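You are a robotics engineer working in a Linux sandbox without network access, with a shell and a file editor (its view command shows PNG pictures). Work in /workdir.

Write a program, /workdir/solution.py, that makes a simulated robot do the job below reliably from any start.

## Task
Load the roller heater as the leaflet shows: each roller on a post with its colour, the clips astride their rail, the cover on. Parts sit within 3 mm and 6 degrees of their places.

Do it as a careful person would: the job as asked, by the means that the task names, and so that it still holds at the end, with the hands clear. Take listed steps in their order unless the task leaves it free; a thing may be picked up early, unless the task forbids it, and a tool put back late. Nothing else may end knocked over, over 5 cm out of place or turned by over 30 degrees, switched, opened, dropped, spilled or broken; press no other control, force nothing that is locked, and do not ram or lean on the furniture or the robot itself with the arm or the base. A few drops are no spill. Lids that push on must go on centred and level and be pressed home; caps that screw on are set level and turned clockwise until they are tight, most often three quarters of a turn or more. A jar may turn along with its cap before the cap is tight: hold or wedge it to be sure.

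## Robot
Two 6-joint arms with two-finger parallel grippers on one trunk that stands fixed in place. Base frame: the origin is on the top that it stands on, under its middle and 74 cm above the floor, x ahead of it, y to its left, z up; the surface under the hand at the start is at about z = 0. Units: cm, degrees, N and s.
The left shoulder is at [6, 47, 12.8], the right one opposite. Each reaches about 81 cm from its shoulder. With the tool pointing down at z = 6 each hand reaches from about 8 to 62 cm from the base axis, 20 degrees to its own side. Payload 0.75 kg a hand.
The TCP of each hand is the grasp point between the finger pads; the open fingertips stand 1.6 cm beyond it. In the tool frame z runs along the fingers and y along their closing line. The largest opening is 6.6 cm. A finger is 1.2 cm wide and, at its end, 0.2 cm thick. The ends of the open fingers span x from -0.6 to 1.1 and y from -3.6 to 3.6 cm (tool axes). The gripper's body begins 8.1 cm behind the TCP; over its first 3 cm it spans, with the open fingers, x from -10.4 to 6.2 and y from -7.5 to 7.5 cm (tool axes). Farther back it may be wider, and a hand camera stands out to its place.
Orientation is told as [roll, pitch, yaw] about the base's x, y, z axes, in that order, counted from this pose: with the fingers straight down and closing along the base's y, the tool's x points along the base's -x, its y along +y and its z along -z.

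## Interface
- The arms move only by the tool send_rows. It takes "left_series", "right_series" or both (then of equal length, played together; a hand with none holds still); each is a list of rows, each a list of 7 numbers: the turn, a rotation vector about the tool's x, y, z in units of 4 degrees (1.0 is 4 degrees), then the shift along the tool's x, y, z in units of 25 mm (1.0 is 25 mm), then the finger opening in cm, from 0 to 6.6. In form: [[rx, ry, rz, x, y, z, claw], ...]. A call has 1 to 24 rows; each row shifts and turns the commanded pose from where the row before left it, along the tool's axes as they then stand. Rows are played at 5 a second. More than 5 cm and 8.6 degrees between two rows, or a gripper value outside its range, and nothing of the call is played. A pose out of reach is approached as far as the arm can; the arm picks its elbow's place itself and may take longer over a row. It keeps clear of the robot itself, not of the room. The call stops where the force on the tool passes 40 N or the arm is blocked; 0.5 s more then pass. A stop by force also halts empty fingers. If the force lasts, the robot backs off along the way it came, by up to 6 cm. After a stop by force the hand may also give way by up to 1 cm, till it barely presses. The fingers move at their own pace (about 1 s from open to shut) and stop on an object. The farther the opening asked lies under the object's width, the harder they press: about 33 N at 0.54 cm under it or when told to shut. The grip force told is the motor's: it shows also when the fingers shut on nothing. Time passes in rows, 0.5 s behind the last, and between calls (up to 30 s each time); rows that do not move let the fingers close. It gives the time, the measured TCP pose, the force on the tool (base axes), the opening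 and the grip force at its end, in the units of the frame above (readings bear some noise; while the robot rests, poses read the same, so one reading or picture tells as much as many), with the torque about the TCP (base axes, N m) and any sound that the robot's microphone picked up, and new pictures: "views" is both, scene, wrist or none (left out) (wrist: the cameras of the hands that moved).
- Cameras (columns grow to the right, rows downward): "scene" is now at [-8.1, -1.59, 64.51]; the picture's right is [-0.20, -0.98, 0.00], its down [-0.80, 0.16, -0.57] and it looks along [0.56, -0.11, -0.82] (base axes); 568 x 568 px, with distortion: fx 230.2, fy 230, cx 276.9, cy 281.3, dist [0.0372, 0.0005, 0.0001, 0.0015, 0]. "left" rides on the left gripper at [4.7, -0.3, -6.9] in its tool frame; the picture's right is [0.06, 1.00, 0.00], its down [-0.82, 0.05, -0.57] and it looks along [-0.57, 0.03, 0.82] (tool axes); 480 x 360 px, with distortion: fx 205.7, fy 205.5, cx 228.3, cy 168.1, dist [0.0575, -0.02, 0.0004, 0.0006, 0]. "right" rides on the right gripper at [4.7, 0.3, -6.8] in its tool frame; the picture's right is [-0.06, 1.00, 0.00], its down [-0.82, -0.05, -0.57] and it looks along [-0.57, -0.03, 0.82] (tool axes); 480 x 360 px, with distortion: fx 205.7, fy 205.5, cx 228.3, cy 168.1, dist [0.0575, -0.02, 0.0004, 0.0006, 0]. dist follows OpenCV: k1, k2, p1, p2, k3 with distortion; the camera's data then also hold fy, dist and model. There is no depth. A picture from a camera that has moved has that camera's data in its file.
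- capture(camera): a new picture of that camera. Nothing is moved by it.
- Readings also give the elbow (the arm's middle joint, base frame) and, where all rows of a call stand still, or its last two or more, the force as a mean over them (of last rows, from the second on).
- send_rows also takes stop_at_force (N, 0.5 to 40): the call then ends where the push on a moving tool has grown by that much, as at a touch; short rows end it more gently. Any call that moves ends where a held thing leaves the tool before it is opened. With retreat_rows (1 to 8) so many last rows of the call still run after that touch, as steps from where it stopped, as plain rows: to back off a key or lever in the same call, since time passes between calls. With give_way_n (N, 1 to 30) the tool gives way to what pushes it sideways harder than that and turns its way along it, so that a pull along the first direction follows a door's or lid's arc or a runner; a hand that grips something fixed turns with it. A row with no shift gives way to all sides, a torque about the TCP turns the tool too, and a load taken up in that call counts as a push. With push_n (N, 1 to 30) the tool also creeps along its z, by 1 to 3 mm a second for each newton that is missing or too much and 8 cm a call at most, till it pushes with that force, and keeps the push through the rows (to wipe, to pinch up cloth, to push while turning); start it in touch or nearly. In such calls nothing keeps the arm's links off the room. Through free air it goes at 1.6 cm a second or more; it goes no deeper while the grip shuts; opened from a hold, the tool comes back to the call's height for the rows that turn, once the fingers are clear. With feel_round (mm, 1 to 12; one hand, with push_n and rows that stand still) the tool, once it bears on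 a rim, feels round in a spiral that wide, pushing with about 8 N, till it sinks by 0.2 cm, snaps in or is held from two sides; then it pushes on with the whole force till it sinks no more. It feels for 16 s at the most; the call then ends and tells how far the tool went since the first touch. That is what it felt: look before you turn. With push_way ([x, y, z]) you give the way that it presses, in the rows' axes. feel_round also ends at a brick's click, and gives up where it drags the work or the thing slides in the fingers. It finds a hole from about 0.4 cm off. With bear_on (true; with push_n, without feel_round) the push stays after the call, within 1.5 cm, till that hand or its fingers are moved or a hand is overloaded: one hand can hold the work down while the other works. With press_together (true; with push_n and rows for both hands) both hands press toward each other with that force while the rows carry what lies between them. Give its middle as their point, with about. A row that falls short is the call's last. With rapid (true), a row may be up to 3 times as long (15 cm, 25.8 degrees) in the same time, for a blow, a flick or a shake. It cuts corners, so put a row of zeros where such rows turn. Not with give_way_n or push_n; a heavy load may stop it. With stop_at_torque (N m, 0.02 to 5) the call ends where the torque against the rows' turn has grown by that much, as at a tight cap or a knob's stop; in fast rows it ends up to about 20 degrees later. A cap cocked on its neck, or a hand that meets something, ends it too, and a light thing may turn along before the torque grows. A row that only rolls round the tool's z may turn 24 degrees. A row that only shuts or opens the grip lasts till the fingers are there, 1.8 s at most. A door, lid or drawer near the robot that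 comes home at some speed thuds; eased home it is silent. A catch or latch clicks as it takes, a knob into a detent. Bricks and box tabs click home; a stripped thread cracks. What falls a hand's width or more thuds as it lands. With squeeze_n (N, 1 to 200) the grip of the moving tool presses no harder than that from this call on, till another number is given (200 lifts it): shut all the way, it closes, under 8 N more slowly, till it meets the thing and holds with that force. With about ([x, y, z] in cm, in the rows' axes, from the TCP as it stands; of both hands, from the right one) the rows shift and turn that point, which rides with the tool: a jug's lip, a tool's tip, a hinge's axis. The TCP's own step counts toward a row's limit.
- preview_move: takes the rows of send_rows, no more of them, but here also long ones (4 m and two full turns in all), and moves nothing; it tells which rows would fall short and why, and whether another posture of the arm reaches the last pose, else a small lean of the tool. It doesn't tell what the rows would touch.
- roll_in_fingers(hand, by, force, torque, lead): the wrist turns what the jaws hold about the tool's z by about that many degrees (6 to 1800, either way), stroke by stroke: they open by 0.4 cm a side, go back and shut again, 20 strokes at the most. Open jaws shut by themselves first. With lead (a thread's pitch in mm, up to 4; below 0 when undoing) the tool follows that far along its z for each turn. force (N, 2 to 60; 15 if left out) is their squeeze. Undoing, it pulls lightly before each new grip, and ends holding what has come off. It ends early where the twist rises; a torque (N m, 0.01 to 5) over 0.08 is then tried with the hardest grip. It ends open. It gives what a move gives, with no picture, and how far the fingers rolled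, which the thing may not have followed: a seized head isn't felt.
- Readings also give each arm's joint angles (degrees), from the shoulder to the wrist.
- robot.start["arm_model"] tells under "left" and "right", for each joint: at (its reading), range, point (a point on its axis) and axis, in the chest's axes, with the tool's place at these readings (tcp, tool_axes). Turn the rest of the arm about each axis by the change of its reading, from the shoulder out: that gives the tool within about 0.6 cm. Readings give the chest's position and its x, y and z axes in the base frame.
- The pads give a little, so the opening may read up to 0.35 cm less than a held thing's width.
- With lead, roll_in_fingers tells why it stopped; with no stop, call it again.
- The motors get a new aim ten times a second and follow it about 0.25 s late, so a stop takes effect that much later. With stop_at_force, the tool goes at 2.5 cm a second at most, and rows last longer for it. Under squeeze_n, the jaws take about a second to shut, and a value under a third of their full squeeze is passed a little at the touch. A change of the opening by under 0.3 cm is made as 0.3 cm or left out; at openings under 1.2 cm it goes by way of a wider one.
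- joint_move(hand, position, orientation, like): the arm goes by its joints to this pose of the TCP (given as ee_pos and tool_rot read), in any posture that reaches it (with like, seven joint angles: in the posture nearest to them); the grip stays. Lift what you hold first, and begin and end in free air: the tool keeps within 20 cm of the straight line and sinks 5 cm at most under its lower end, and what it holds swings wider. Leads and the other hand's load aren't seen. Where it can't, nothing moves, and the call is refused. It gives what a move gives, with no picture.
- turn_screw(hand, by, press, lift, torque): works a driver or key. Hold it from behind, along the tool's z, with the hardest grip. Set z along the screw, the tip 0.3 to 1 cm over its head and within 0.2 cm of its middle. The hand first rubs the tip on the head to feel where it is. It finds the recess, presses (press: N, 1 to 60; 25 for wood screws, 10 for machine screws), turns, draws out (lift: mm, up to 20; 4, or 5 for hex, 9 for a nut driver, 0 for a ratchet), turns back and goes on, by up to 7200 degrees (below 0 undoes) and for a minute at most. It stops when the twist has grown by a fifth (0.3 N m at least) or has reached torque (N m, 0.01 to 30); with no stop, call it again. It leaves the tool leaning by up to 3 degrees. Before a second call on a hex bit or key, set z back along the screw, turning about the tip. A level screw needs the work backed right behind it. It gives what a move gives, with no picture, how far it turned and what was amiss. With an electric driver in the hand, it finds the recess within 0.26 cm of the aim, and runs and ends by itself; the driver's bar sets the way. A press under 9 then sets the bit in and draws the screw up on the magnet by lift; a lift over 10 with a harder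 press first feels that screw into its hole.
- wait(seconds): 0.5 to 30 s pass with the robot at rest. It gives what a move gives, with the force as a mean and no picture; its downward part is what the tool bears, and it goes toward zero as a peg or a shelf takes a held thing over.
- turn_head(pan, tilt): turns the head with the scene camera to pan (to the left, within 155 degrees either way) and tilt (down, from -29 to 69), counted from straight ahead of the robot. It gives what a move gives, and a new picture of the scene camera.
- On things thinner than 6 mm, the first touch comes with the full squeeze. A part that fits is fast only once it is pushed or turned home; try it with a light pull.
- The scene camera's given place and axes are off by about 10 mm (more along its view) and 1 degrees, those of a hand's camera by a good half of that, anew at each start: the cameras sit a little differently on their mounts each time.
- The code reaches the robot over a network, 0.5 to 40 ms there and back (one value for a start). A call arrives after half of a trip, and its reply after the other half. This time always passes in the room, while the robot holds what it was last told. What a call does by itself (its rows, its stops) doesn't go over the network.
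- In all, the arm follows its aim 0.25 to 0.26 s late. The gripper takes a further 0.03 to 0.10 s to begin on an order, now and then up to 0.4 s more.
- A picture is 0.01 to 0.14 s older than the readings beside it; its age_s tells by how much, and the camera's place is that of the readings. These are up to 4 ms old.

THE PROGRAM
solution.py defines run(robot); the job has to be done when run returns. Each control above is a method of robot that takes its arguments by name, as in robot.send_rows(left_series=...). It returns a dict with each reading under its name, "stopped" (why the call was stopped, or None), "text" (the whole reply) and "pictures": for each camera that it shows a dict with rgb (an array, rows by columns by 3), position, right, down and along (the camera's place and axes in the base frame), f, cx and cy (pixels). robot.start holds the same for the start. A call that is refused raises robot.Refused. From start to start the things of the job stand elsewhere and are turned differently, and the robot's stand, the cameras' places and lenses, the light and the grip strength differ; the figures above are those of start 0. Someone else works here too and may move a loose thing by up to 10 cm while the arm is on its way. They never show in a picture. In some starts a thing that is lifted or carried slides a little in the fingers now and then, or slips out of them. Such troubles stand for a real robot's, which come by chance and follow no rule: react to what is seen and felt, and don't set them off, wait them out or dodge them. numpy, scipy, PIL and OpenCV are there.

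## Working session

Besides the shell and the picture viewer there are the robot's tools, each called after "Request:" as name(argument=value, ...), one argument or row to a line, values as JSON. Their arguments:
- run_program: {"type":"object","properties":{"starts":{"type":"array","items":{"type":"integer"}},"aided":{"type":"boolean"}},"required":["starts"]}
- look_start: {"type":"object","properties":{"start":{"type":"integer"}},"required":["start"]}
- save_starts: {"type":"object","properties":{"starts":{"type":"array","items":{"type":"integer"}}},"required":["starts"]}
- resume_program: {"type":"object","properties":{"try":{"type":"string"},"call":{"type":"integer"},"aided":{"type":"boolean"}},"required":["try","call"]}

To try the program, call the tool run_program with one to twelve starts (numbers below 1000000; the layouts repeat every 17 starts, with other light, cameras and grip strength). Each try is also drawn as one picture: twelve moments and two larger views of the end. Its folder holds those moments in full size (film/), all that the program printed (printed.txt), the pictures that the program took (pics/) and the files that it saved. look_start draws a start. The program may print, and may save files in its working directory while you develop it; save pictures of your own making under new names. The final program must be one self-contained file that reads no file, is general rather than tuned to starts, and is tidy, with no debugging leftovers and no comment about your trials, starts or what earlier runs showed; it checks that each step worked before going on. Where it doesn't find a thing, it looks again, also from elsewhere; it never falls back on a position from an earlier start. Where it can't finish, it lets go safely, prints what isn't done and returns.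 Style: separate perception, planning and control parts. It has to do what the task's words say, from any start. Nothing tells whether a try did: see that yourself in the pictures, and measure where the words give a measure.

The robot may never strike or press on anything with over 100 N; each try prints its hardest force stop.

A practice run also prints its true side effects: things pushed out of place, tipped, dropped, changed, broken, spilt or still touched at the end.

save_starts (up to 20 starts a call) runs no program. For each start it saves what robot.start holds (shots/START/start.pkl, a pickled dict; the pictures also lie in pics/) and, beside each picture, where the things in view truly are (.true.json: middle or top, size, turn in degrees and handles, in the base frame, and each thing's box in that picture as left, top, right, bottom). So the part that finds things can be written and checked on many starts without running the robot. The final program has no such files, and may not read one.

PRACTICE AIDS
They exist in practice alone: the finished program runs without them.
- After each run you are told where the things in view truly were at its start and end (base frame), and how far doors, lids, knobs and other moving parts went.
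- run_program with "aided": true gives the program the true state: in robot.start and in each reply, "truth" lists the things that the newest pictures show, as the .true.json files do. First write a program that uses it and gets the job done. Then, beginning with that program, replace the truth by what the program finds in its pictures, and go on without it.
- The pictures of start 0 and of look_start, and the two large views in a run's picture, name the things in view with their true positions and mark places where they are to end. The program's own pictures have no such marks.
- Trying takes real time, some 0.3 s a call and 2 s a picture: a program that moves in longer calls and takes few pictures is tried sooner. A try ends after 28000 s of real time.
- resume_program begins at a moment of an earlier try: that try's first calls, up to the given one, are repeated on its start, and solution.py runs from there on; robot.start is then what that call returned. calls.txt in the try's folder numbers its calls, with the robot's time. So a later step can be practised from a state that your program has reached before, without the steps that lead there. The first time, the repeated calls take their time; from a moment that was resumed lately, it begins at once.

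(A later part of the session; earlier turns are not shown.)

```bash
cd /workdir && wc -l src/*.py && cat src/10_geometry.py src/20_shape.py src/30_things.py
```

```text
  164 src/10_geometry.py
   99 src/20_shape.py
  199 src/30_things.py
  186 src/40_view.py
   52 src/45_search.py
  196 src/50_find.py
   71 src/55_calib.py
  131 src/60_table.py
  232 src/70_plan.py
  167 src/80_arm.py
  412 src/90_job.py
 1909 total
"""Load a hot-roller heater: rollers on their posts, clips on the rail, cover on.

The file has four parts:
  geometry    poses, the arm's kinematics and the shapes of the things
  perception  finding things in pictures and fitting their edges; calibration
  planning    choosing a hand, a grasp and, where no hand reaches both ends, a stopover
  control     moving the arms, picking, seating, checking, and the job itself
Lengths are in cm and angles in degrees. A pose is a 4 x 4 matrix.
"""
import copy
import functools
import itertools
from collections import Counter, namedtuple

import cv2
import numpy as np
from scipy.optimize import least_squares
from scipy.spatial.transform import Rotation

# =============================================================================
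# Geometry
# =============================================================================

X, Y, Z = np.eye(3)
HANDS = ("left", "right")
SIDE = {"left": 1, "right": -1}
TOOL_DOWN = np.diag([-1.0, 1.0, -1.0])


def unit(v):
    return v / np.maximum(np.linalg.norm(v, axis=-1, keepdims=True), 1e-9)


def wrap(angle, period=360):
    return (angle + period / 2) % period - period / 2


def turn(axis, angle):
    """The rotation about axis 0, 1 or 2."""
    c, s = np.cos(np.radians(angle)), np.sin(np.radians(angle))
    i, j = (axis + 1) % 3, (axis + 2) % 3
    R = np.eye(3)
    R[i, i], R[i, j], R[j, i], R[j, j] = c, -s, s, c
    return R


def pose(R=np.eye(3), p=(0, 0, 0)):
    T = np.eye(4)
    T[:3, :3], T[:3, 3] = R, p
    return T


def upright(x, y, z=0.0, yaw=0.0):
    return pose(turn(2, yaw), (x, y, z))


def inverse(T):
    return pose(T[:3, :3].T, -T[:3, :3].T @ T[:3, 3])


def apply(T, points):
    return np.asarray(points, float) @ T[:3, :3].T + T[:3, 3]


def shifted(T, by):
    """One pose, or a stack of them, moved without turning."""
    return T + pose(p=by) - np.eye(4)


def turned_about(T, R, pivot):
    return pose(R, pivot - R @ pivot) @ T


def yaw_of(T):
    return np.degrees(np.arctan2(T[1, 0], T[0, 0]))


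def tilt_of(T):
    return np.degrees(np.arccos(np.clip(T[2, 2], -1, 1)))


def on_table(T):
    return upright(*T[:2, 3], 0, yaw_of(T))


def apart(A, B):
    """The distance between two poses, seen from above."""
    return np.linalg.norm(A[:2, 3] - B[:2, 3])


def from_twist(x):
    """A pose from a rotation vector (radians) and a shift."""
    return pose(Rotation.from_rotvec(x[:3]).as_matrix(), x[3:])


def to_twist(T):
    return np.r_[Rotation.from_matrix(T[:3, :3]).as_rotvec(), T[:3, 3]]


def differ(A, B, distance, angle):
    change = to_twist(inverse(A) @ B)
    return np.linalg.norm(change[3:]) > distance or np.linalg.norm(change[:3]) > np.radians(angle)


def adjoint(T):
    """Carries a small twist from the frame T into the frame that T is given in."""
    R = T[:3, :3]
    return np.block([[R, np.zeros((3, 3))], [np.cross(T[:3, 3], R.T).T, R]])


def spread(turns, shifts):
    """The covariance of a twist with these deviations about and along the axes."""
    return np.diag(np.r_[np.radians(turns) * np.ones(3), np.multiply(shifts, np.ones(3))] ** 2)


# ---- The arm ----------------------------------------------------------------

UPPER_ARM, FOREARM, WRIST_TO_TCP = np.array([6.0, 0.0, 30.0]), 30.0, 19.97
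FLANGE = turn(1, 90)


def shoulder(hand):
    return np.array([6.0, 47.0 * SIDE[hand], 12.8])


def forward_kinematics(hand, q):
    upper = turn(2, q[0]) @ turn(1, q[1])
    fore = upper @ turn(1, q[2] - 90)
    R = fore @ turn(0, q[3]) @ turn(1, q[4]) @ turn(0, q[5]) @ FLANGE
    return pose(R, shoulder(hand) + upper @ UPPER_ARM + fore[:, 0] * FOREARM + R[:, 2] * WRIST_TO_TCP)


def inverse_kinematics(hand, T):
    """The joint angles for one tool pose or for a stack of them; out of reach the arm is straight."""
    wrist = T[..., :3, 3] - T[..., :3, 2] * WRIST_TO_TCP - shoulder(hand)
    x, y, z = np.moveaxis(wrist, -1, 0)
    upper, crook = np.linalg.norm(UPPER_ARM), np.arctan2(UPPER_ARM[0], UPPER_ARM[2])
    bend = np.arccos(np.clip((x * x + y * y + z * z - upper ** 2 - FOREARM ** 2) / (2 * upper * FOREARM), -1, 1))
    rise = np.arctan2(z, np.hypot(x, y)) + np.arctan2(FOREARM * np.sin(bend), upper + FOREARM * np.cos(bend))
    a1, dip = np.arctan2(y, x), bend - rise
    ahead = np.stack([np.cos(a1) * np.cos(dip), np.sin(a1) * np.cos(dip), -np.sin(dip)], -1)
    across = np.stack([-np.sin(a1), np.cos(a1), 0 * a1], -1)
    M = np.stack([ahead, across, np.cross(ahead, across)], -2) @ T[..., :3, :3] @ FLANGE.T
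    return np.degrees(np.stack([a1, np.pi / 2 - crook - rise, bend + crook,
                                np.arctan2(M[..., 1, 0], -M[..., 2, 0]),
                                np.arccos(np.clip(M[..., 0, 0], -1, 1)),
                                np.arctan2(M[..., 0, 1], M[..., 0, 2])], -1))


def tool_pose(position, yaw=0.0, pitch=0.0):
    """Fingers down, turned by yaw, then pitched so that they point away from the camera's side."""
    return pose(turn(2, yaw) @ turn(1, -pitch) @ TOOL_DOWN, position)


def read_tool_pose(reply, hand):
    R = Rotation.from_euler("xyz", reply[hand + "_tool_rot"], degrees=True).as_matrix()
    return pose(R @ TOOL_DOWN, reply[hand + "_ee_pos"])


def read_camera_pose(picture):
    u, _, vt = np.linalg.svd(np.array([picture["right"], picture["down"], picture["along"]]).T)
    return pose(u @ vt, picture["position"])


# ---- Shapes -----------------------------------------------------------------

STUFFS = ("nothing", "purple", "pink", "green", "yellow", "maroon", "dark", "white", "metal", "clear")
NOTHING, PURPLE, PINK, GREEN, YELLOW, MAROON, DARK, WHITE, METAL, CLEAR = range(len(STUFFS))
ANYTHING = tuple(range(len(STUFFS)))


class Shape:
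    """Solids, which may hide each other, and points on their edges, to be matched to a picture.

    An edge point shows on the outline if the outline's normal lies between its two face
    normals. Rounding is the radius that the edge is rounded with; slack is how far it may
    lie off its place, for edges of loose parts.
    """

    def __init__(self):
        self.boxes, self.cylinders, self.edges = [], [], []

    def edge(self, points, along, face_a, face_b, stuff, rounding=0.0, beyond=ANYTHING, side=0, slack=0.0):
        n = len(points)
        vectors = [np.broadcast_to(np.asarray(v, float), (n, 3)) for v in (points, along, face_a, face_b)]
        allowed = np.isin(ANYTHING, beyond) & (np.array(ANYTHING) != stuff)
        self.edges.append((*vectors, np.full(n, stuff), np.full(n, rounding), np.tile(allowed, (n, 1)),
                           np.full(n, side), np.full(n, slack)))

    def line(self, a, b, count, *faces_and_stuff, **more):
        a, b = np.array(a, float), np.array(b, float)
        self.edge(a + (np.arange(count)[:, None] + 0.5) / count * (b - a), unit(b - a), *faces_and_stuff, **more)

    def circle(self, centre, radius, count, face, stuff, **more):
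        angle = np.arange(count) * 2 * np.pi / count
        out = np.stack([np.cos(angle), np.sin(angle), 0 * angle], 1)
        self.edge(centre + out * radius, np.cross(Z, out), out, face, stuff, **more)

    def flanks(self, x, y, z0, z1, radius, count, stuff, **more):
        for side in (-1, 1):
            self.line((x, y, z0), (x, y, z1), count, 0 * Z, 0 * Z, stuff, rounding=radius, side=side, **more)

    def cylinder(self, x, y, z0, z1, radius, stuff):
        self.cylinders.append((x, y, z0, z1, radius, stuff))

    def box(self, centre, half, stuff, spacing=None, rounding=0.0, R=np.eye(3), **more):
        centre, half = np.array(centre, float), np.array(half, float)
        self.boxes.append((centre, half, R, stuff))
        for i, sign_a, sign_b in itertools.product(range(3), (-1, 1), (-1, 1)) if spacing else ():
            j, k = (i + 1) % 3, (i + 2) % 3
            a, b = sign_a * R[:, j], sign_b * R[:, k]
            round_by = 0.0 if min(a[2], b[2]) < -0.99 else rounding
            middle = centre + a * (half[j] - round_by) + b * (half[k] - round_by)
            reach = R[:, i] * (half[i] - rounding)
            self.line(middle - reach, middle + reach, int(np.ceil(2 * half[i] / spacing)), a, b, stuff,
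                      rounding=round_by, **more)

    def finish(self):
        (self.points, self.along, self.face_a, self.face_b, self.stuff, self.rounding, self.allowed,
         self.side, self.slack) = (np.concatenate(column) for column in zip(*self.edges))
        self.edges_only = not self.boxes and not self.cylinders
        self.boxes = [np.array(column) for column in zip(*self.boxes)]
        self.cylinders = np.array(self.cylinders).reshape(-1, 6).T
        opaque = self.points[self.stuff != CLEAR]
        self.middle = (opaque.min(0) + opaque.max(0)) / 2
        self.radius = 1.15 * np.linalg.norm(opaque - self.middle, axis=1).max()
        return self

    def outline(self, eye):
        """The edge points as seen from eye, their outward normals, and which may be on the outline."""
        normal = unit(np.cross(self.along, self.points - eye))
        outward = np.sign((normal * (self.face_a + self.face_b)).sum(1))
        normal *= np.where(self.side, self.side, outward)[:, None]
        shows = ((normal * self.face_a).sum(1) > -0.02) & ((normal * self.face_b).sum(1) > -0.02)
        return self.points + normal * self.rounding[:, None], normal, shows

    def cast(self, eye, through):
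        """How far each ray from eye through a point goes, and the stuff that it meets."""
        rays = unit(through - eye)
        enter, leave = [np.full((len(rays), 1), 1e6)], [np.full((len(rays), 1), 2e6)]
        stuffs = [[NOTHING]]
        with np.errstate(all="ignore"):
            if self.boxes:
                centre, half, R, stuff = self.boxes
                origin = np.einsum("bi,bij->bj", eye - centre, R)
                slope = 1 / (rays @ R.transpose(1, 0, 2).reshape(3, -1)).reshape(len(rays), -1, 3)
                middle, span = -origin * slope, half * np.abs(slope)
                enter.append((middle - span).max(2))
                leave.append((middle + span).min(2))
                stuffs.append(stuff)
            x, y, z0, z1, radius, stuff = self.cylinders
            origin = np.stack([eye[0] - x, eye[1] - y])
            a, b = (rays[:, :2] ** 2).sum(1, keepdims=True), rays[:, :2] @ origin
            root = np.sqrt(b * b - a * ((origin ** 2).sum(0) - radius ** 2))
            low, high = (z0 - eye[2]) / rays[:, 2:], (z1 - eye[2]) / rays[:, 2:]
            enter.append(np.maximum((-b - root) / a, np.minimum(low, high)))
            leave.append(np.minimum((-b + root) / a, np.maximum(low, high)))
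            stuffs.append(stuff.astype(int))
            enter, leave = np.hstack(enter), np.hstack(leave)
            enter = np.where((enter < leave) & (enter > 0), enter, np.inf)
        return enter.min(1), np.concatenate(stuffs)[enter.argmin(1)]


# ---- The things of the job --------------------------------------------------
# Each has its origin in the middle of its foot. The heater's x points to the clip rail,
# a clip's x runs across its rail, and the cover's x runs along its handle.

RIM_TOP, DECK_TOP, RAIL_TOP, POST_TOP = 4.3, 5.0, 7.2, 9.6
RAIL_X, ROLLER_HEIGHT, COVER_TOP = 10.4, 6.2, 8.2
POST_RADIUS = {PURPLE: 1.0, PINK: 0.72, GREEN: 0.47}


def roller_shape(colour, radius):
    shape, low, high, top = Shape(), 0.53, ROLLER_HEIGHT - 0.55, ROLLER_HEIGHT
    shape.cylinder(0, 0, 0, low, 0.97 * radius, WHITE)
    shape.cylinder(0, 0, low, high, 0.98 * radius, colour)
    shape.cylinder(0, 0, high, top, radius, WHITE)
    shape.cylinder(0, 0, top, top + 0.01, 0.484 * radius, colour)
    shape.circle(top * Z, 0.484 * radius, 32, 0 * Z, colour)
    shape.circle(top * Z, radius, 28, Z, WHITE, beyond=[NOTHING])
    shape.circle(high * Z, radius, 40, 0 * Z, WHITE, beyond=[colour])
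    shape.circle(low * Z, 0.98 * radius, 40, 0 * Z, colour)
    shape.flanks(0, 0, low + 0.2, high - 0.3, 0.98 * radius, 16, colour)
    return shape.finish()


def clip_shape():
    shape = Shape()

    def slab(a, b, half_thick, half_long, y=0.0):
        a, b = np.array([a[0], y, a[1]]), np.array([b[0], y, b[1]])
        along = unit(b - a)
        shape.box((a + b) / 2, (np.linalg.norm(b - a) / 2 + 0.12, half_long, half_thick), YELLOW, spacing=0.24,
                  R=np.c_[along, Y, np.cross(along, Y)])

    slab((-0.49, 2.53), (0.49, 2.53), 0.16, 1.2)
    for s in (-1, 1):
        slab((s * 0.49, 2.53), (s * 1.06, 1.71), 0.16, 1.2)
        slab((s * 1.06, 1.71), (s * 1.06, 0.89), 0.16, 1.2)
        slab((s * 0.45, 2.63), (s * 0.8, 3.72), 0.125, 0.79)
        for y in np.linspace(-0.99, 0.99, 4):
            slab((s * 1.06, 0.89), (s * 0.57, 0.19), 0.16, 0.21, y)
    return shape.finish()


def cover_shape():
    shape = Shape()
    shape.box((0, 0, COVER_TOP + 1.0), (3.52, 0.78, 1.0), MAROON, spacing=0.21, rounding=0.21)
    half, wall, top = np.array([13.22, 7.2, 0]), 0.14, 8.07 * Z
    for out in (X, Y, -X, -Y):
        along = np.cross(Z, out)
        middle, reach = out * half, along * (half - 0.5)
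        shape.box(middle + (top - wall * out) / 2, np.abs(along * half + (top + wall * out) / 2), CLEAR)
        for offset, faces in ((top, (out, Z)), (0, (out, -Z)), (-wall * out, (-out, -Z))):
            shape.line(middle + offset - reach, middle + offset + reach, int(np.abs(reach).sum() / 0.25), *faces, CLEAR)
    return shape.finish()


Grasp = namedtuple("Grasp", "tool pinch width makeshift")
ALL_ROUND = range(-175, 180, 10)


def grasps(width, depth, height, yaw=0, pitches=(0, 8, 16, 24)):
    """Tool poses in a part's frame that pinch it at that height, that far from the TCP along the fingers.

    Grasps from all round are makeshift: they serve only to put the part down somewhere else.
    """
    pinch, tools = np.array([0.28, 0, depth]), [tool_pose((0, 0, 0), yaw, pitch) for pitch in pitches]
    return [Grasp(shifted(tool, height * Z - apply(tool, pinch)), pinch, width, pitches is ALL_ROUND) for tool in tools]


class Kind:
    """A sort of part.

    blocks      its bulk, as (half x, half y, radius, top) of rounded prisms
    entry       the height over its seat at which it meets its post, rail or deck
    rests       the ways that it can lie on the table, other than upright
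    resistance  the force that it may take to get past the entry
    lean        the tilt on its seat beyond which it is set right
    easy        the hand's tilt at its seat that costs 1 in a plan
    shows_at    about the height of its coloured middle, however it has fallen
    turns       the turns about its axis that leave it as it is
    """

    def __init__(self, name, stuff, shape, blocks, grasps, entry, rests=(), resistance=7, lean=3.5, easy=35):
        self.name, self.stuff, self.shape, self.blocks = name, stuff, shape, np.array(blocks, float)
        self.grasps, self.entry, self.resistance, self.lean, self.easy = grasps, entry, resistance, lean, easy
        self.round, self.shows_at = not self.blocks[:, :2].any(), 1.3 if rests else shape.middle[2]
        self.turns = np.array([upright(0, 0, 0, angle) for angle in range(0, 360, 10 if self.round else 180)])
        lying = [pose(R, -R @ shape.middle) for R in rests]
        self.rests = [shifted(T, -self.span(T)[0] * Z) for T in lying]

    def corners(self, place):
        """Points that mark out the part's bulk."""
        ring = np.array([turn(2, angle)[:, 0] for angle in range(0, 360, 30)])
        bulk = [np.sign(ring.round(3)) * [half_x, half_y, 0] + radius * ring + z * Z
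                for (half_x, half_y, radius, top), low in zip(self.blocks, (0, self.blocks[0, 3])) for z in (low, top)]
        return apply(place, np.concatenate(bulk))

    def span(self, place):
        """The heights of the part's lowest and highest points."""
        heights = self.corners(place)[:, 2]
        return heights.min(), heights.max()


def roller_kind(name, colour, radius):
    width, height = 2 * radius - 0.17, ROLLER_HEIGHT - 2.1
    return Kind(name, colour, roller_shape(colour, radius), [(0, 0, radius, ROLLER_HEIGHT)],
                grasps(width, 1.7, height) + grasps(width, 1.15, height, 0, ALL_ROUND), POST_TOP - DECK_TOP,
                rests=[turn(1, 90)])


ROLLERS = LARGE, MEDIUM, SMALL = (roller_kind("large purple roller", PURPLE, 1.85),
                                  roller_kind("medium pink roller", PINK, 1.415),
                                  roller_kind("small green roller", GREEN, 1.125))
CLIP = Kind("clip", YELLOW, clip_shape(), [(1.22, 1.2, 0, 2.4), (0.95, 0.8, 0, 3.85)],
            grasps(1.65, 0.42, 3.8, 90) + grasps(2.3, 1.2, 2.25, 0, ALL_ROUND) + grasps(2.3, 1.4, 1.45, 90, ALL_ROUND),
            RAIL_TOP - DECK_TOP, rests=[turn(0, 90), turn(1, 98)], resistance=26, easy=18)
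COVER = Kind("cover", MAROON, cover_shape(), [(13.3, 7.3, 0, COVER_TOP), (3.5, 0.8, 0, COVER_TOP + 2)],
             grasps(1.45, 1.1, COVER_TOP + 1.1), DECK_TOP - RIM_TOP, lean=1.2)
KINDS = (*ROLLERS, CLIP, COVER)  # in the leaflet's order

# What goes where, in the heater's frame.
SLOTS = ([(LARGE, upright(-10.2 + 5.0 * k, 3.5, DECK_TOP)) for k in range(4)]
         + [(MEDIUM, upright(-10.6 + 3.8 * k, -3.8, DECK_TOP)) for k in range(3)]
         + [(SMALL, upright(0.5 + 3.1 * k, -3.8, DECK_TOP)) for k in range(3)]
         + [(CLIP, upright(RAIL_X, -4.5 + 3.0 * k, DECK_TOP)) for k in range(4)]
         + [(COVER, upright(0, 0, RIM_TOP))])


@functools.lru_cache(maxsize=4)
def heater_shape(loaded=frozenset()):
    shape = Shape()
    shape.box((0, 0, RIM_TOP / 2), (13.5, 7.5, RIM_TOP / 2), WHITE)
    shape.box((0, 0, (RIM_TOP + DECK_TOP) / 2), (12.9, 6.9, (DECK_TOP - RIM_TOP) / 2), DARK, spacing=0.45,
              rounding=0.26, beyond=[NOTHING, WHITE])
    shape.box((RAIL_X, 0, (DECK_TOP + RAIL_TOP) / 2), (0.26, 6.1, (RAIL_TOP - DECK_TOP) / 2 - 0.02), WHITE,
              spacing=0.45, rounding=0.05, beyond=[DARK])
    for k in range(-2, 3):
        shape.box((RAIL_X, 3.02 * k, DECK_TOP + 0.4), (0.79, 0.145, 0.4), WHITE, spacing=0.2, rounding=0.05,
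                  beyond=[DARK])
    for slot, (kind, seat) in enumerate(SLOTS):
        x, y, z = seat[:3, 3]
        if kind.round and slot in loaded:
            for _, _, low, high, radius, stuff in kind.shape.cylinders.T:
                shape.cylinder(x, y, z + low, z + high, radius + 0.1 * (low < ROLLER_HEIGHT), stuff)
            shape.circle((x, y, z + ROLLER_HEIGHT), -radius, 12, 0 * Z, WHITE, slack=0.2)  # the rim's inner edge
        elif kind.round:
            ring, post = kind.blocks[0, 2] + 0.16, POST_RADIUS[kind.stuff]
            shape.cylinder(x, y, z, z + 0.02, ring, kind.stuff)
            shape.cylinder(x, y, z, POST_TOP, post + 0.03, METAL)
            shape.circle(seat[:3, 3] + 0.02 * Z, ring, 28, 0 * Z, kind.stuff, beyond=[DARK])
            shape.flanks(x, y, z + 2.5, POST_TOP - 0.7, post, 4, METAL, beyond=[DARK])
        elif kind is CLIP and slot in loaded:
            for half_x, half_y, _, top in kind.blocks:
                shape.box((x, y, z + top / 2), (half_x + 0.1, half_y + 0.1, top / 2), YELLOW)
    return shape.finish()


# ---- The hand ---------------------------------------------------------------

TIP_NEAR, TIP_FAR = np.array([0.81, 0.03, 1.78]), np.array([-0.18, 0.0, 1.69])
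OUTER_EDGE, INNER_EDGE = np.array([0.188, 0.483, -1.0]), np.array([-0.369, 0.103, -1.0])


def on_finger(points, side, opening):
    return (np.asarray(points) + opening / 2 * Y) * [1, side, 1]


def finger_shape(opening):
    """The edges of both fingers that the hand's camera sees."""
    shape = Shape()
    for side in (-1, 1):
        near, far, outer, inner = on_finger([TIP_NEAR, TIP_FAR, TIP_NEAR + 3 * OUTER_EDGE,
                                             TIP_FAR + 3.7 * INNER_EDGE], side, opening)
        shape.line(near, outer, 20, X + Z, X + Z, DARK)
        shape.line(near, far, 7, -side * Y, -side * Y, DARK)
        shape.line(far, inner, 24, -side * Y - X, -side * Y - X, DARK)
    return shape.finish()


def finger_outline(side, opening):
    """A polygon round all that one finger may hide from the hand's camera."""
    knee, root = TIP_NEAR + 3.9 * OUTER_EDGE, TIP_FAR + 10.5 * INNER_EDGE
    return on_finger([root, TIP_FAR, TIP_NEAR, knee, knee + [0.3, 14, 0], root + 14 * Y], side, opening)


@functools.lru_cache(maxsize=None)
def hand_points(opening):
    """Points on the fingers, and a little outside the rest of the hand, for clearance checks."""
    points = []
    for back, side in itertools.product((0, 0.6, 1.2, 1.8, 2.4, 3, 3.6, 4.4, 5.2, 6, 7.5), (-1, 1)):
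        xs = np.linspace(max(TIP_FAR[0] - 0.4 * back, -2.6), min(TIP_NEAR[0] + 0.05 * back * (back + 1), 2.7), 3)
        ys = (back * INNER_EDGE[1], min(0.12 + 0.44 * back, 2.7))
        points += [on_finger((x, y, 1.75 - back), side, opening) for x in xs for y in ys]
    points += itertools.product((-2.6, 2.6), np.linspace(-7.8, 7.8, 7), [-6.7])  # the fingers' rail
    points += [(x, y, z) for x, z in ((4.0, -7.0), (5.6, -6.3), (6.8, -7.6)) for y in (-1.2, 1.2)]  # the camera
    points += [(x, y, z) for x, z in ((-6, -10), (-10.9, -8.7), (-12.5, -11.2)) for y in (-2.6, 0, 2.6)]  # a bracket
    points += itertools.product((-4, 4), (-3.5, 3.5), (-12, -17, -22))  # the wrist
    return np.array(points)
```

```bash
cd /workdir && cat src/70_plan.py
```

```text
# =============================================================================
# Planning
# =============================================================================

CARRY = 13.5  # the height of a carried part's lowest point
FULLY_OPEN, PICK_MARGIN, RELEASE_MARGIN = 6.6, 1.8, 0.7
RELAY_COST = 5.0
LOWEST_JOINTS, HIGHEST_JOINTS = np.array([-130, -90, 27, -95, 20, -160]), np.array([130, 62, 158, 95, 119, 160])
WIDE_AIMS = ((30, 20), (30, 42), (45, 26))
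FURTHER_AIMS = ((16, 8), (44, 4), (46, 46), (18, 30), (30, 56), (54, 14))

# A part goes to a slot, with its place in the heater's frame, or to a place on the table, with no slot.
Move = namedtuple("Move", "cost hand part grasp pick_turn slot place")


def reaches(q):
    return ((q > LOWEST_JOINTS) & (q < HIGHEST_JOINTS)).all(-1)


def within_reach(model, tool, pivot):
    """The tool's pose, leant toward the shoulder about the pivot as far as the arm needs it."""
    axis = unit(np.cross(Z, shoulder(model.hand) - pivot))
    for angle in np.arange(0, 20, 0.5):
        leant = turned_about(tool, Rotation.from_rotvec(np.radians(angle) * axis).as_matrix(), pivot)
        if model.joints(leant)[2] > LOWEST_JOINTS[2]:
            break
    return leant


def swing(model, start, end):
    """Poses on an arc round the shoulder, turning as the joints do on their straight way."""
    first, last, centre = model.joints(start), model.joints(end), shoulder(model.hand)
    a, b = (np.array([np.hypot(x, y), np.arctan2(y, x), z]) for x, y, z in (T[:3, 3] - centre for T in (start, end)))

    def pose_at(t):
        radius, bearing, z = a + t * (b - a)
        return pose(model.tool(first + t * (last - first))[:3, :3],
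                    centre + [radius * np.cos(bearing), radius * np.sin(bearing), z])

    step = 20 * max((to_twist(inverse(pose_at(t)) @ pose_at(t + 0.05)) for t in (0, 0.5, 0.95)), key=np.linalg.norm)
    count = int(max(np.linalg.norm(step[3:]) / 3.0, np.degrees(np.linalg.norm(step[:3])) / 7.0)) + 1
    return [pose_at(k / count) for k in range(1, count)] + [end]


def aloft(kind, place):
    """The pose at which a part is carried over a place."""
    return shifted(place, max(CARRY - kind.span(place)[0], 0) * Z)


def way_up(tool):
    """The way up between the fingers, scaled to rise by 1."""
    way = Z - tool[2, 1] * tool[:3, 1]
    return way / way[2]


def carried(tools, points):
    """Points of the tool's frame, for a stack of tool poses."""
    return points @ np.swapaxes(tools[..., :3, :3], -1, -2) + tools[..., None, :3, 3]


def outreach(points):
    """How far the hand reaches toward the leaflet, which leans at the back of the table."""
    return (points[..., 0] - 0.5 * points[..., 2]).max(-1) - 46


# ---- Where to look from -----------------------------------------------------

def vantages(model, aims, heights, pitches, ahead):
    """Tool poses that the arm reaches and from which its camera sees one of the aims, with their joint angles."""
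    tools = []
    for aim, yaw, pitch, height in itertools.product(aims, range(0, 360, 15), pitches, heights):
        tool = tool_pose((0, 0, height), yaw, pitch)
        eye, ray = apply(tool, model.mount[:3, 3]), tool[:3, :3] @ [-ahead, 0, 1]
        tools.append(shifted(tool, aim - eye - ray * (aim[2] - eye[2]) / ray[2]))
    tools = np.array(tools)
    q, points = model.joints(tools), carried(tools, hand_points(FULLY_OPEN))
    clear = (clearance(points, ROBOT).min(-1) > 3) & (outreach(points) < 0)
    good = reaches(q) & (q[:, 2] > 36) & (np.abs(q[:, 5]) < 110) & clear
    return tools[good], q[good]


def varied_vantages(model, aims, heights, count):
    """Vantages in postures that differ as much as they can."""
    tools, q = vantages(model, aims, heights, (-8, 4, 16, 28), 0.4)
    if not len(tools):
        return []
    spaced = q * [1, 1, 1, 2, 1, 0.5]
    gaps, chosen = -np.linalg.norm(spaced - spaced.mean(0), axis=1), []
    for _ in range(min(count, len(tools))):
        chosen.append(gaps.argmax())
        gaps = np.linalg.norm(spaced[:, None] - spaced[chosen], axis=2).min(1)
    return [tools[k] for k in chosen[:1] + sorted(chosen[1:], key=lambda k: q[k, 5])]


def heater_vantages(model, heater, count):
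    return varied_vantages(model, apply(heater, [(x, 0, DECK_TOP) for x in (-5, 0, 5)]), (17, 23), count)


def stations_round(models, point):
    """A few (hand, tool pose) from which a point is seen from several sides."""
    hand = "left" if point[1] > 0 else "right"
    return [(hand, tool) for tool in varied_vantages(models[hand], [point], [max(17, point[2] + 9)], 4)]


def survey_rounds(models):
    """Lists of (hand, tool pose) that cover the table, first coarsely, then closely."""
    for height, aims in itertools.product((26, 19), (WIDE_AIMS, FURTHER_AIMS)):
        stations = []
        for hand, (x, y) in itertools.product(HANDS, aims):
            tools, q = vantages(models[hand], [np.array([x, y * SIDE[hand], 3.0])], [height], (0, 10, 20, 30), 0.33)
            strain = (q[:, 5] / 90) ** 2 + ramp(q[:, 2], 60, 30) + (1 + tools[:, 2, 2]) * 10
            stations += [(hand, tools[k]) for k in np.argsort(strain)[:1]]
        yield stations


# ---- What to move, and how --------------------------------------------------

def share_in_sight(model, tools, points):
    """The share of the points that the camera sees beside the fingers, for a stack of tool poses."""
    seen = (points - carried(tools, model.mount[None, :3, 3])) @ tools[..., :3, :3]
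    ahead, aside = -seen[..., 0] / seen[..., 2], np.abs(seen[..., 1]) / seen[..., 2]
    return ((ahead > -0.05) & (ahead < 0.4) & (aside < 0.9)).mean(-1)


def posture_costs(model, tools, rises, landmarks):
    """The cost to the arm of these tool poses, and of rising from them, first clear, then to carry."""
    low, clear, carrying = (model.joints(shifted(tools, rise * Z)) for rise in (0, *rises))
    cost = 2 * ramp(carrying[:, 2], 45, 11) ** 2 + 2 * ramp(clear[:, 2], 45, 22) ** 2
    cost += (low[:, 5] / 160) ** 2 + ramp(carrying[:, 4], 112, 120) + 50 * (carrying[:, 4] > 122)
    for rise in rises if landmarks is not None else ():
        cost += 1.5 * np.exp(-8 * share_in_sight(model, shifted(tools, rise * Z), landmarks))
    return np.where(reaches(low) & reaches(clear), cost, np.inf)


def best_move(part, picks, puts, slot, place):
    total = picks.min(2) + puts.min(2)
    best = hand, grasp = np.unravel_index(total.argmin(), total.shape)
    pick_turn, put_turn = (part.kind.turns[costs[best].argmin()] for costs in (picks, puts))
    return Move(total[best], HANDS[hand], part, part.grasps[grasp], pick_turn, slot, place @ put_turn)


def cheapest(moves):
    return min((move for move in moves if move and np.isfinite(move.cost)), key=lambda move: move.cost, default=None)


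class Planner:
    """Chooses the next move. Costs are arrays by hand, grasp and turn, infinite where a thing can't be done."""

    def __init__(self, models, table):
        self.models, self.table, self.slot = models, table, None

    def site_costs(self, kind, grasps, place, prisms, seated=False):
        """The costs of holding a part at a place."""
        tools = place @ kind.turns @ np.array([[grasp.tool] for grasp in grasps])
        tilt, cant = np.degrees(np.arccos(np.clip([-tools[..., 2, 2], np.abs(tools[..., 2, 1])], -1, 1)))
        makeshift = np.array([[grasp.makeshift] for grasp in grasps])
        usable = (tilt < 60) & (cant > 55) & ~(makeshift & seated)
        cost = (makeshift + (tilt / (kind.easy if seated else 35)) ** 2 + ((90 - cant) / 15) ** 2)[usable]
        tools, bottom = tools[usable], kind.span(place)[0]

        margin = RELEASE_MARGIN if seated else PICK_MARGIN
        points = carried(tools, np.array([hand_points(grasp.width + margin) for grasp in grasps])[usable.nonzero()[0]])
        near = [p for p in prisms if np.hypot(*(p[:2] - place[:2, 3])) < 26 + np.hypot(*p[3:5]) + p[5]]
        gap = np.minimum(clearance(points, near), points[..., 2] + 0.3 - min(bottom, FOOT)).min(-1, initial=20)
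        cost += np.where(gap > -0.3, 2 * np.exp(-gap / 0.5), np.inf) + 0.5 * np.maximum(outreach(points) - 1, 0)
        for failed in self.table.mishaps:
            alike = (tools[:, :3, :3] * failed[:3, :3]).sum((1, 2)) > 1 + 2 * np.cos(np.radians(25))
            cost += 2.5 * alike * (np.linalg.norm(tools[:, :3, 3] - failed[:3, 3], axis=1) < 2.5)

        rises = 1 + (kind.entry if seated else 1), max(CARRY - bottom, 2)
        landmarks = apply(self.table.heater, heater_shape(self.table.loaded).points[::3]) if seated else None
        costs = np.full((len(HANDS), *usable.shape), np.inf)
        costs[:, usable] = [cost + posture_costs(self.models[hand], tools, rises, landmarks) for hand in HANDS]
        return costs

    def pick_costs(self, part):
        if part is self.table.hold:
            return np.array([[[0 if hand == part.hand else np.inf]] for hand in HANDS])
        return self.site_costs(part.kind, part.grasps, part.place, self.table.prisms([part]))

    def seat_costs(self, slot, grasps=None, also_loaded=()):
        kind, prisms = SLOTS[slot][0], self.table.prisms(self.table.strays(), also_loaded)
        return self.site_costs(kind, grasps or kind.grasps, self.table.seat(slot), prisms, seated=True)

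    def bare_places(self, part, attitude, hands, count):
        """Poses on the bare table, clear of everything else and handy for these hands."""
        corners = part.kind.corners(attitude)
        ticks = np.array(list(itertools.product(np.linspace(0, 1, 7), repeat=2)))
        outline = np.c_[corners.min(0)[:2] - 0.7 + ticks * (np.ptp(corners, axis=0)[:2] + 1.4), 0 * ticks[:, 0]]
        shifts = CELLS[8:-8:4, 24:96:4].reshape(-1, 3)
        shifts = shifts[self.table.is_bare(outline + shifts[:, None]).mean(1) > 0.97]
        room = clearance(outline + shifts[:, None], self.table.prisms([part])).min(1)
        stretch = sum((np.linalg.norm((shifts - shoulder(hand))[:, :2], axis=1) - 42) ** 2 for hand in hands)
        order = np.argsort(stretch / 100 - np.minimum(room, 8) / 3)
        return [shifted(attitude, shifts[k]) for k in order[room[order] > 1.0][:count]]

    def stopover(self, part, picks, onward, rests=(np.eye(4),)):
        """The best move to a place on the table from which a further move, with these costs, takes the part on."""
        kind, prisms, moves = part.kind, self.table.prisms([part]), []
        hands = [HANDS[costs.min((1, 2)).argmin()] for costs in (picks, onward)]
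        for rest in rests:
            yaws = [0] if kind.round and tilt_of(rest) < 1 else range(0, 180 if tilt_of(rest) < 1 else 360, 45)
            for attitude in turned(rest, yaws):
                for place in self.bare_places(part, attitude, hands, max(24 // len(yaws), 4)):
                    there = self.site_costs(kind, kind.grasps, place, prisms)
                    puts = self.site_costs(kind, part.grasps, place, prisms) if part is self.table.hold else there
                    move = best_move(part, picks, puts, None, place)
                    moves.append(move._replace(cost=move.cost + RELAY_COST + (there.min(2) + onward.min(2)).min()))
        return cheapest(moves)

    def turn_over(self, part, picks):
        """The best move that lays a part down so that a hand can stand it up from there."""
        tilts = np.array([[180 - tilt_of(grasp.tool)] for grasp in part.kind.grasps])
        onward = np.where(tilts < 56, (tilts / 35) ** 2, np.inf) * np.ones((len(HANDS), 1, 1))
        return self.stopover(part, picks, onward + 0.01 * picks.min((1, 2), keepdims=True).clip(0, 50), part.kind.rests)

    def next_move(self):
        """The next move, or None. The slot that the others would hem in most goes first."""
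        table, slots = self.table, self.table.open_slots()
        if not table.hold or self.slot not in slots:
            self.slot = max(slots, key=lambda slot: self.seat_costs(slot, also_loaded=set(slots) - {slot}).min())
        seats = self.seat_costs(self.slot)
        options = sorted(((part, self.pick_costs(part)) for part in table.candidates()), key=lambda o: o[1].min())
        move = cheapest(best_move(part, picks, self.seat_costs(self.slot, part.grasps) if table.hold else seats,
                                  self.slot, SLOTS[self.slot][1]) for part, picks in options)
        for part, picks in options:
            least = RELAY_COST + picks.min() + seats.min()
            if np.isfinite(least) and (not move or part is options[0][0] and move.cost > least):
                move = cheapest([move, self.stopover(part, picks, seats)]) or self.turn_over(part, picks)
        return move
```

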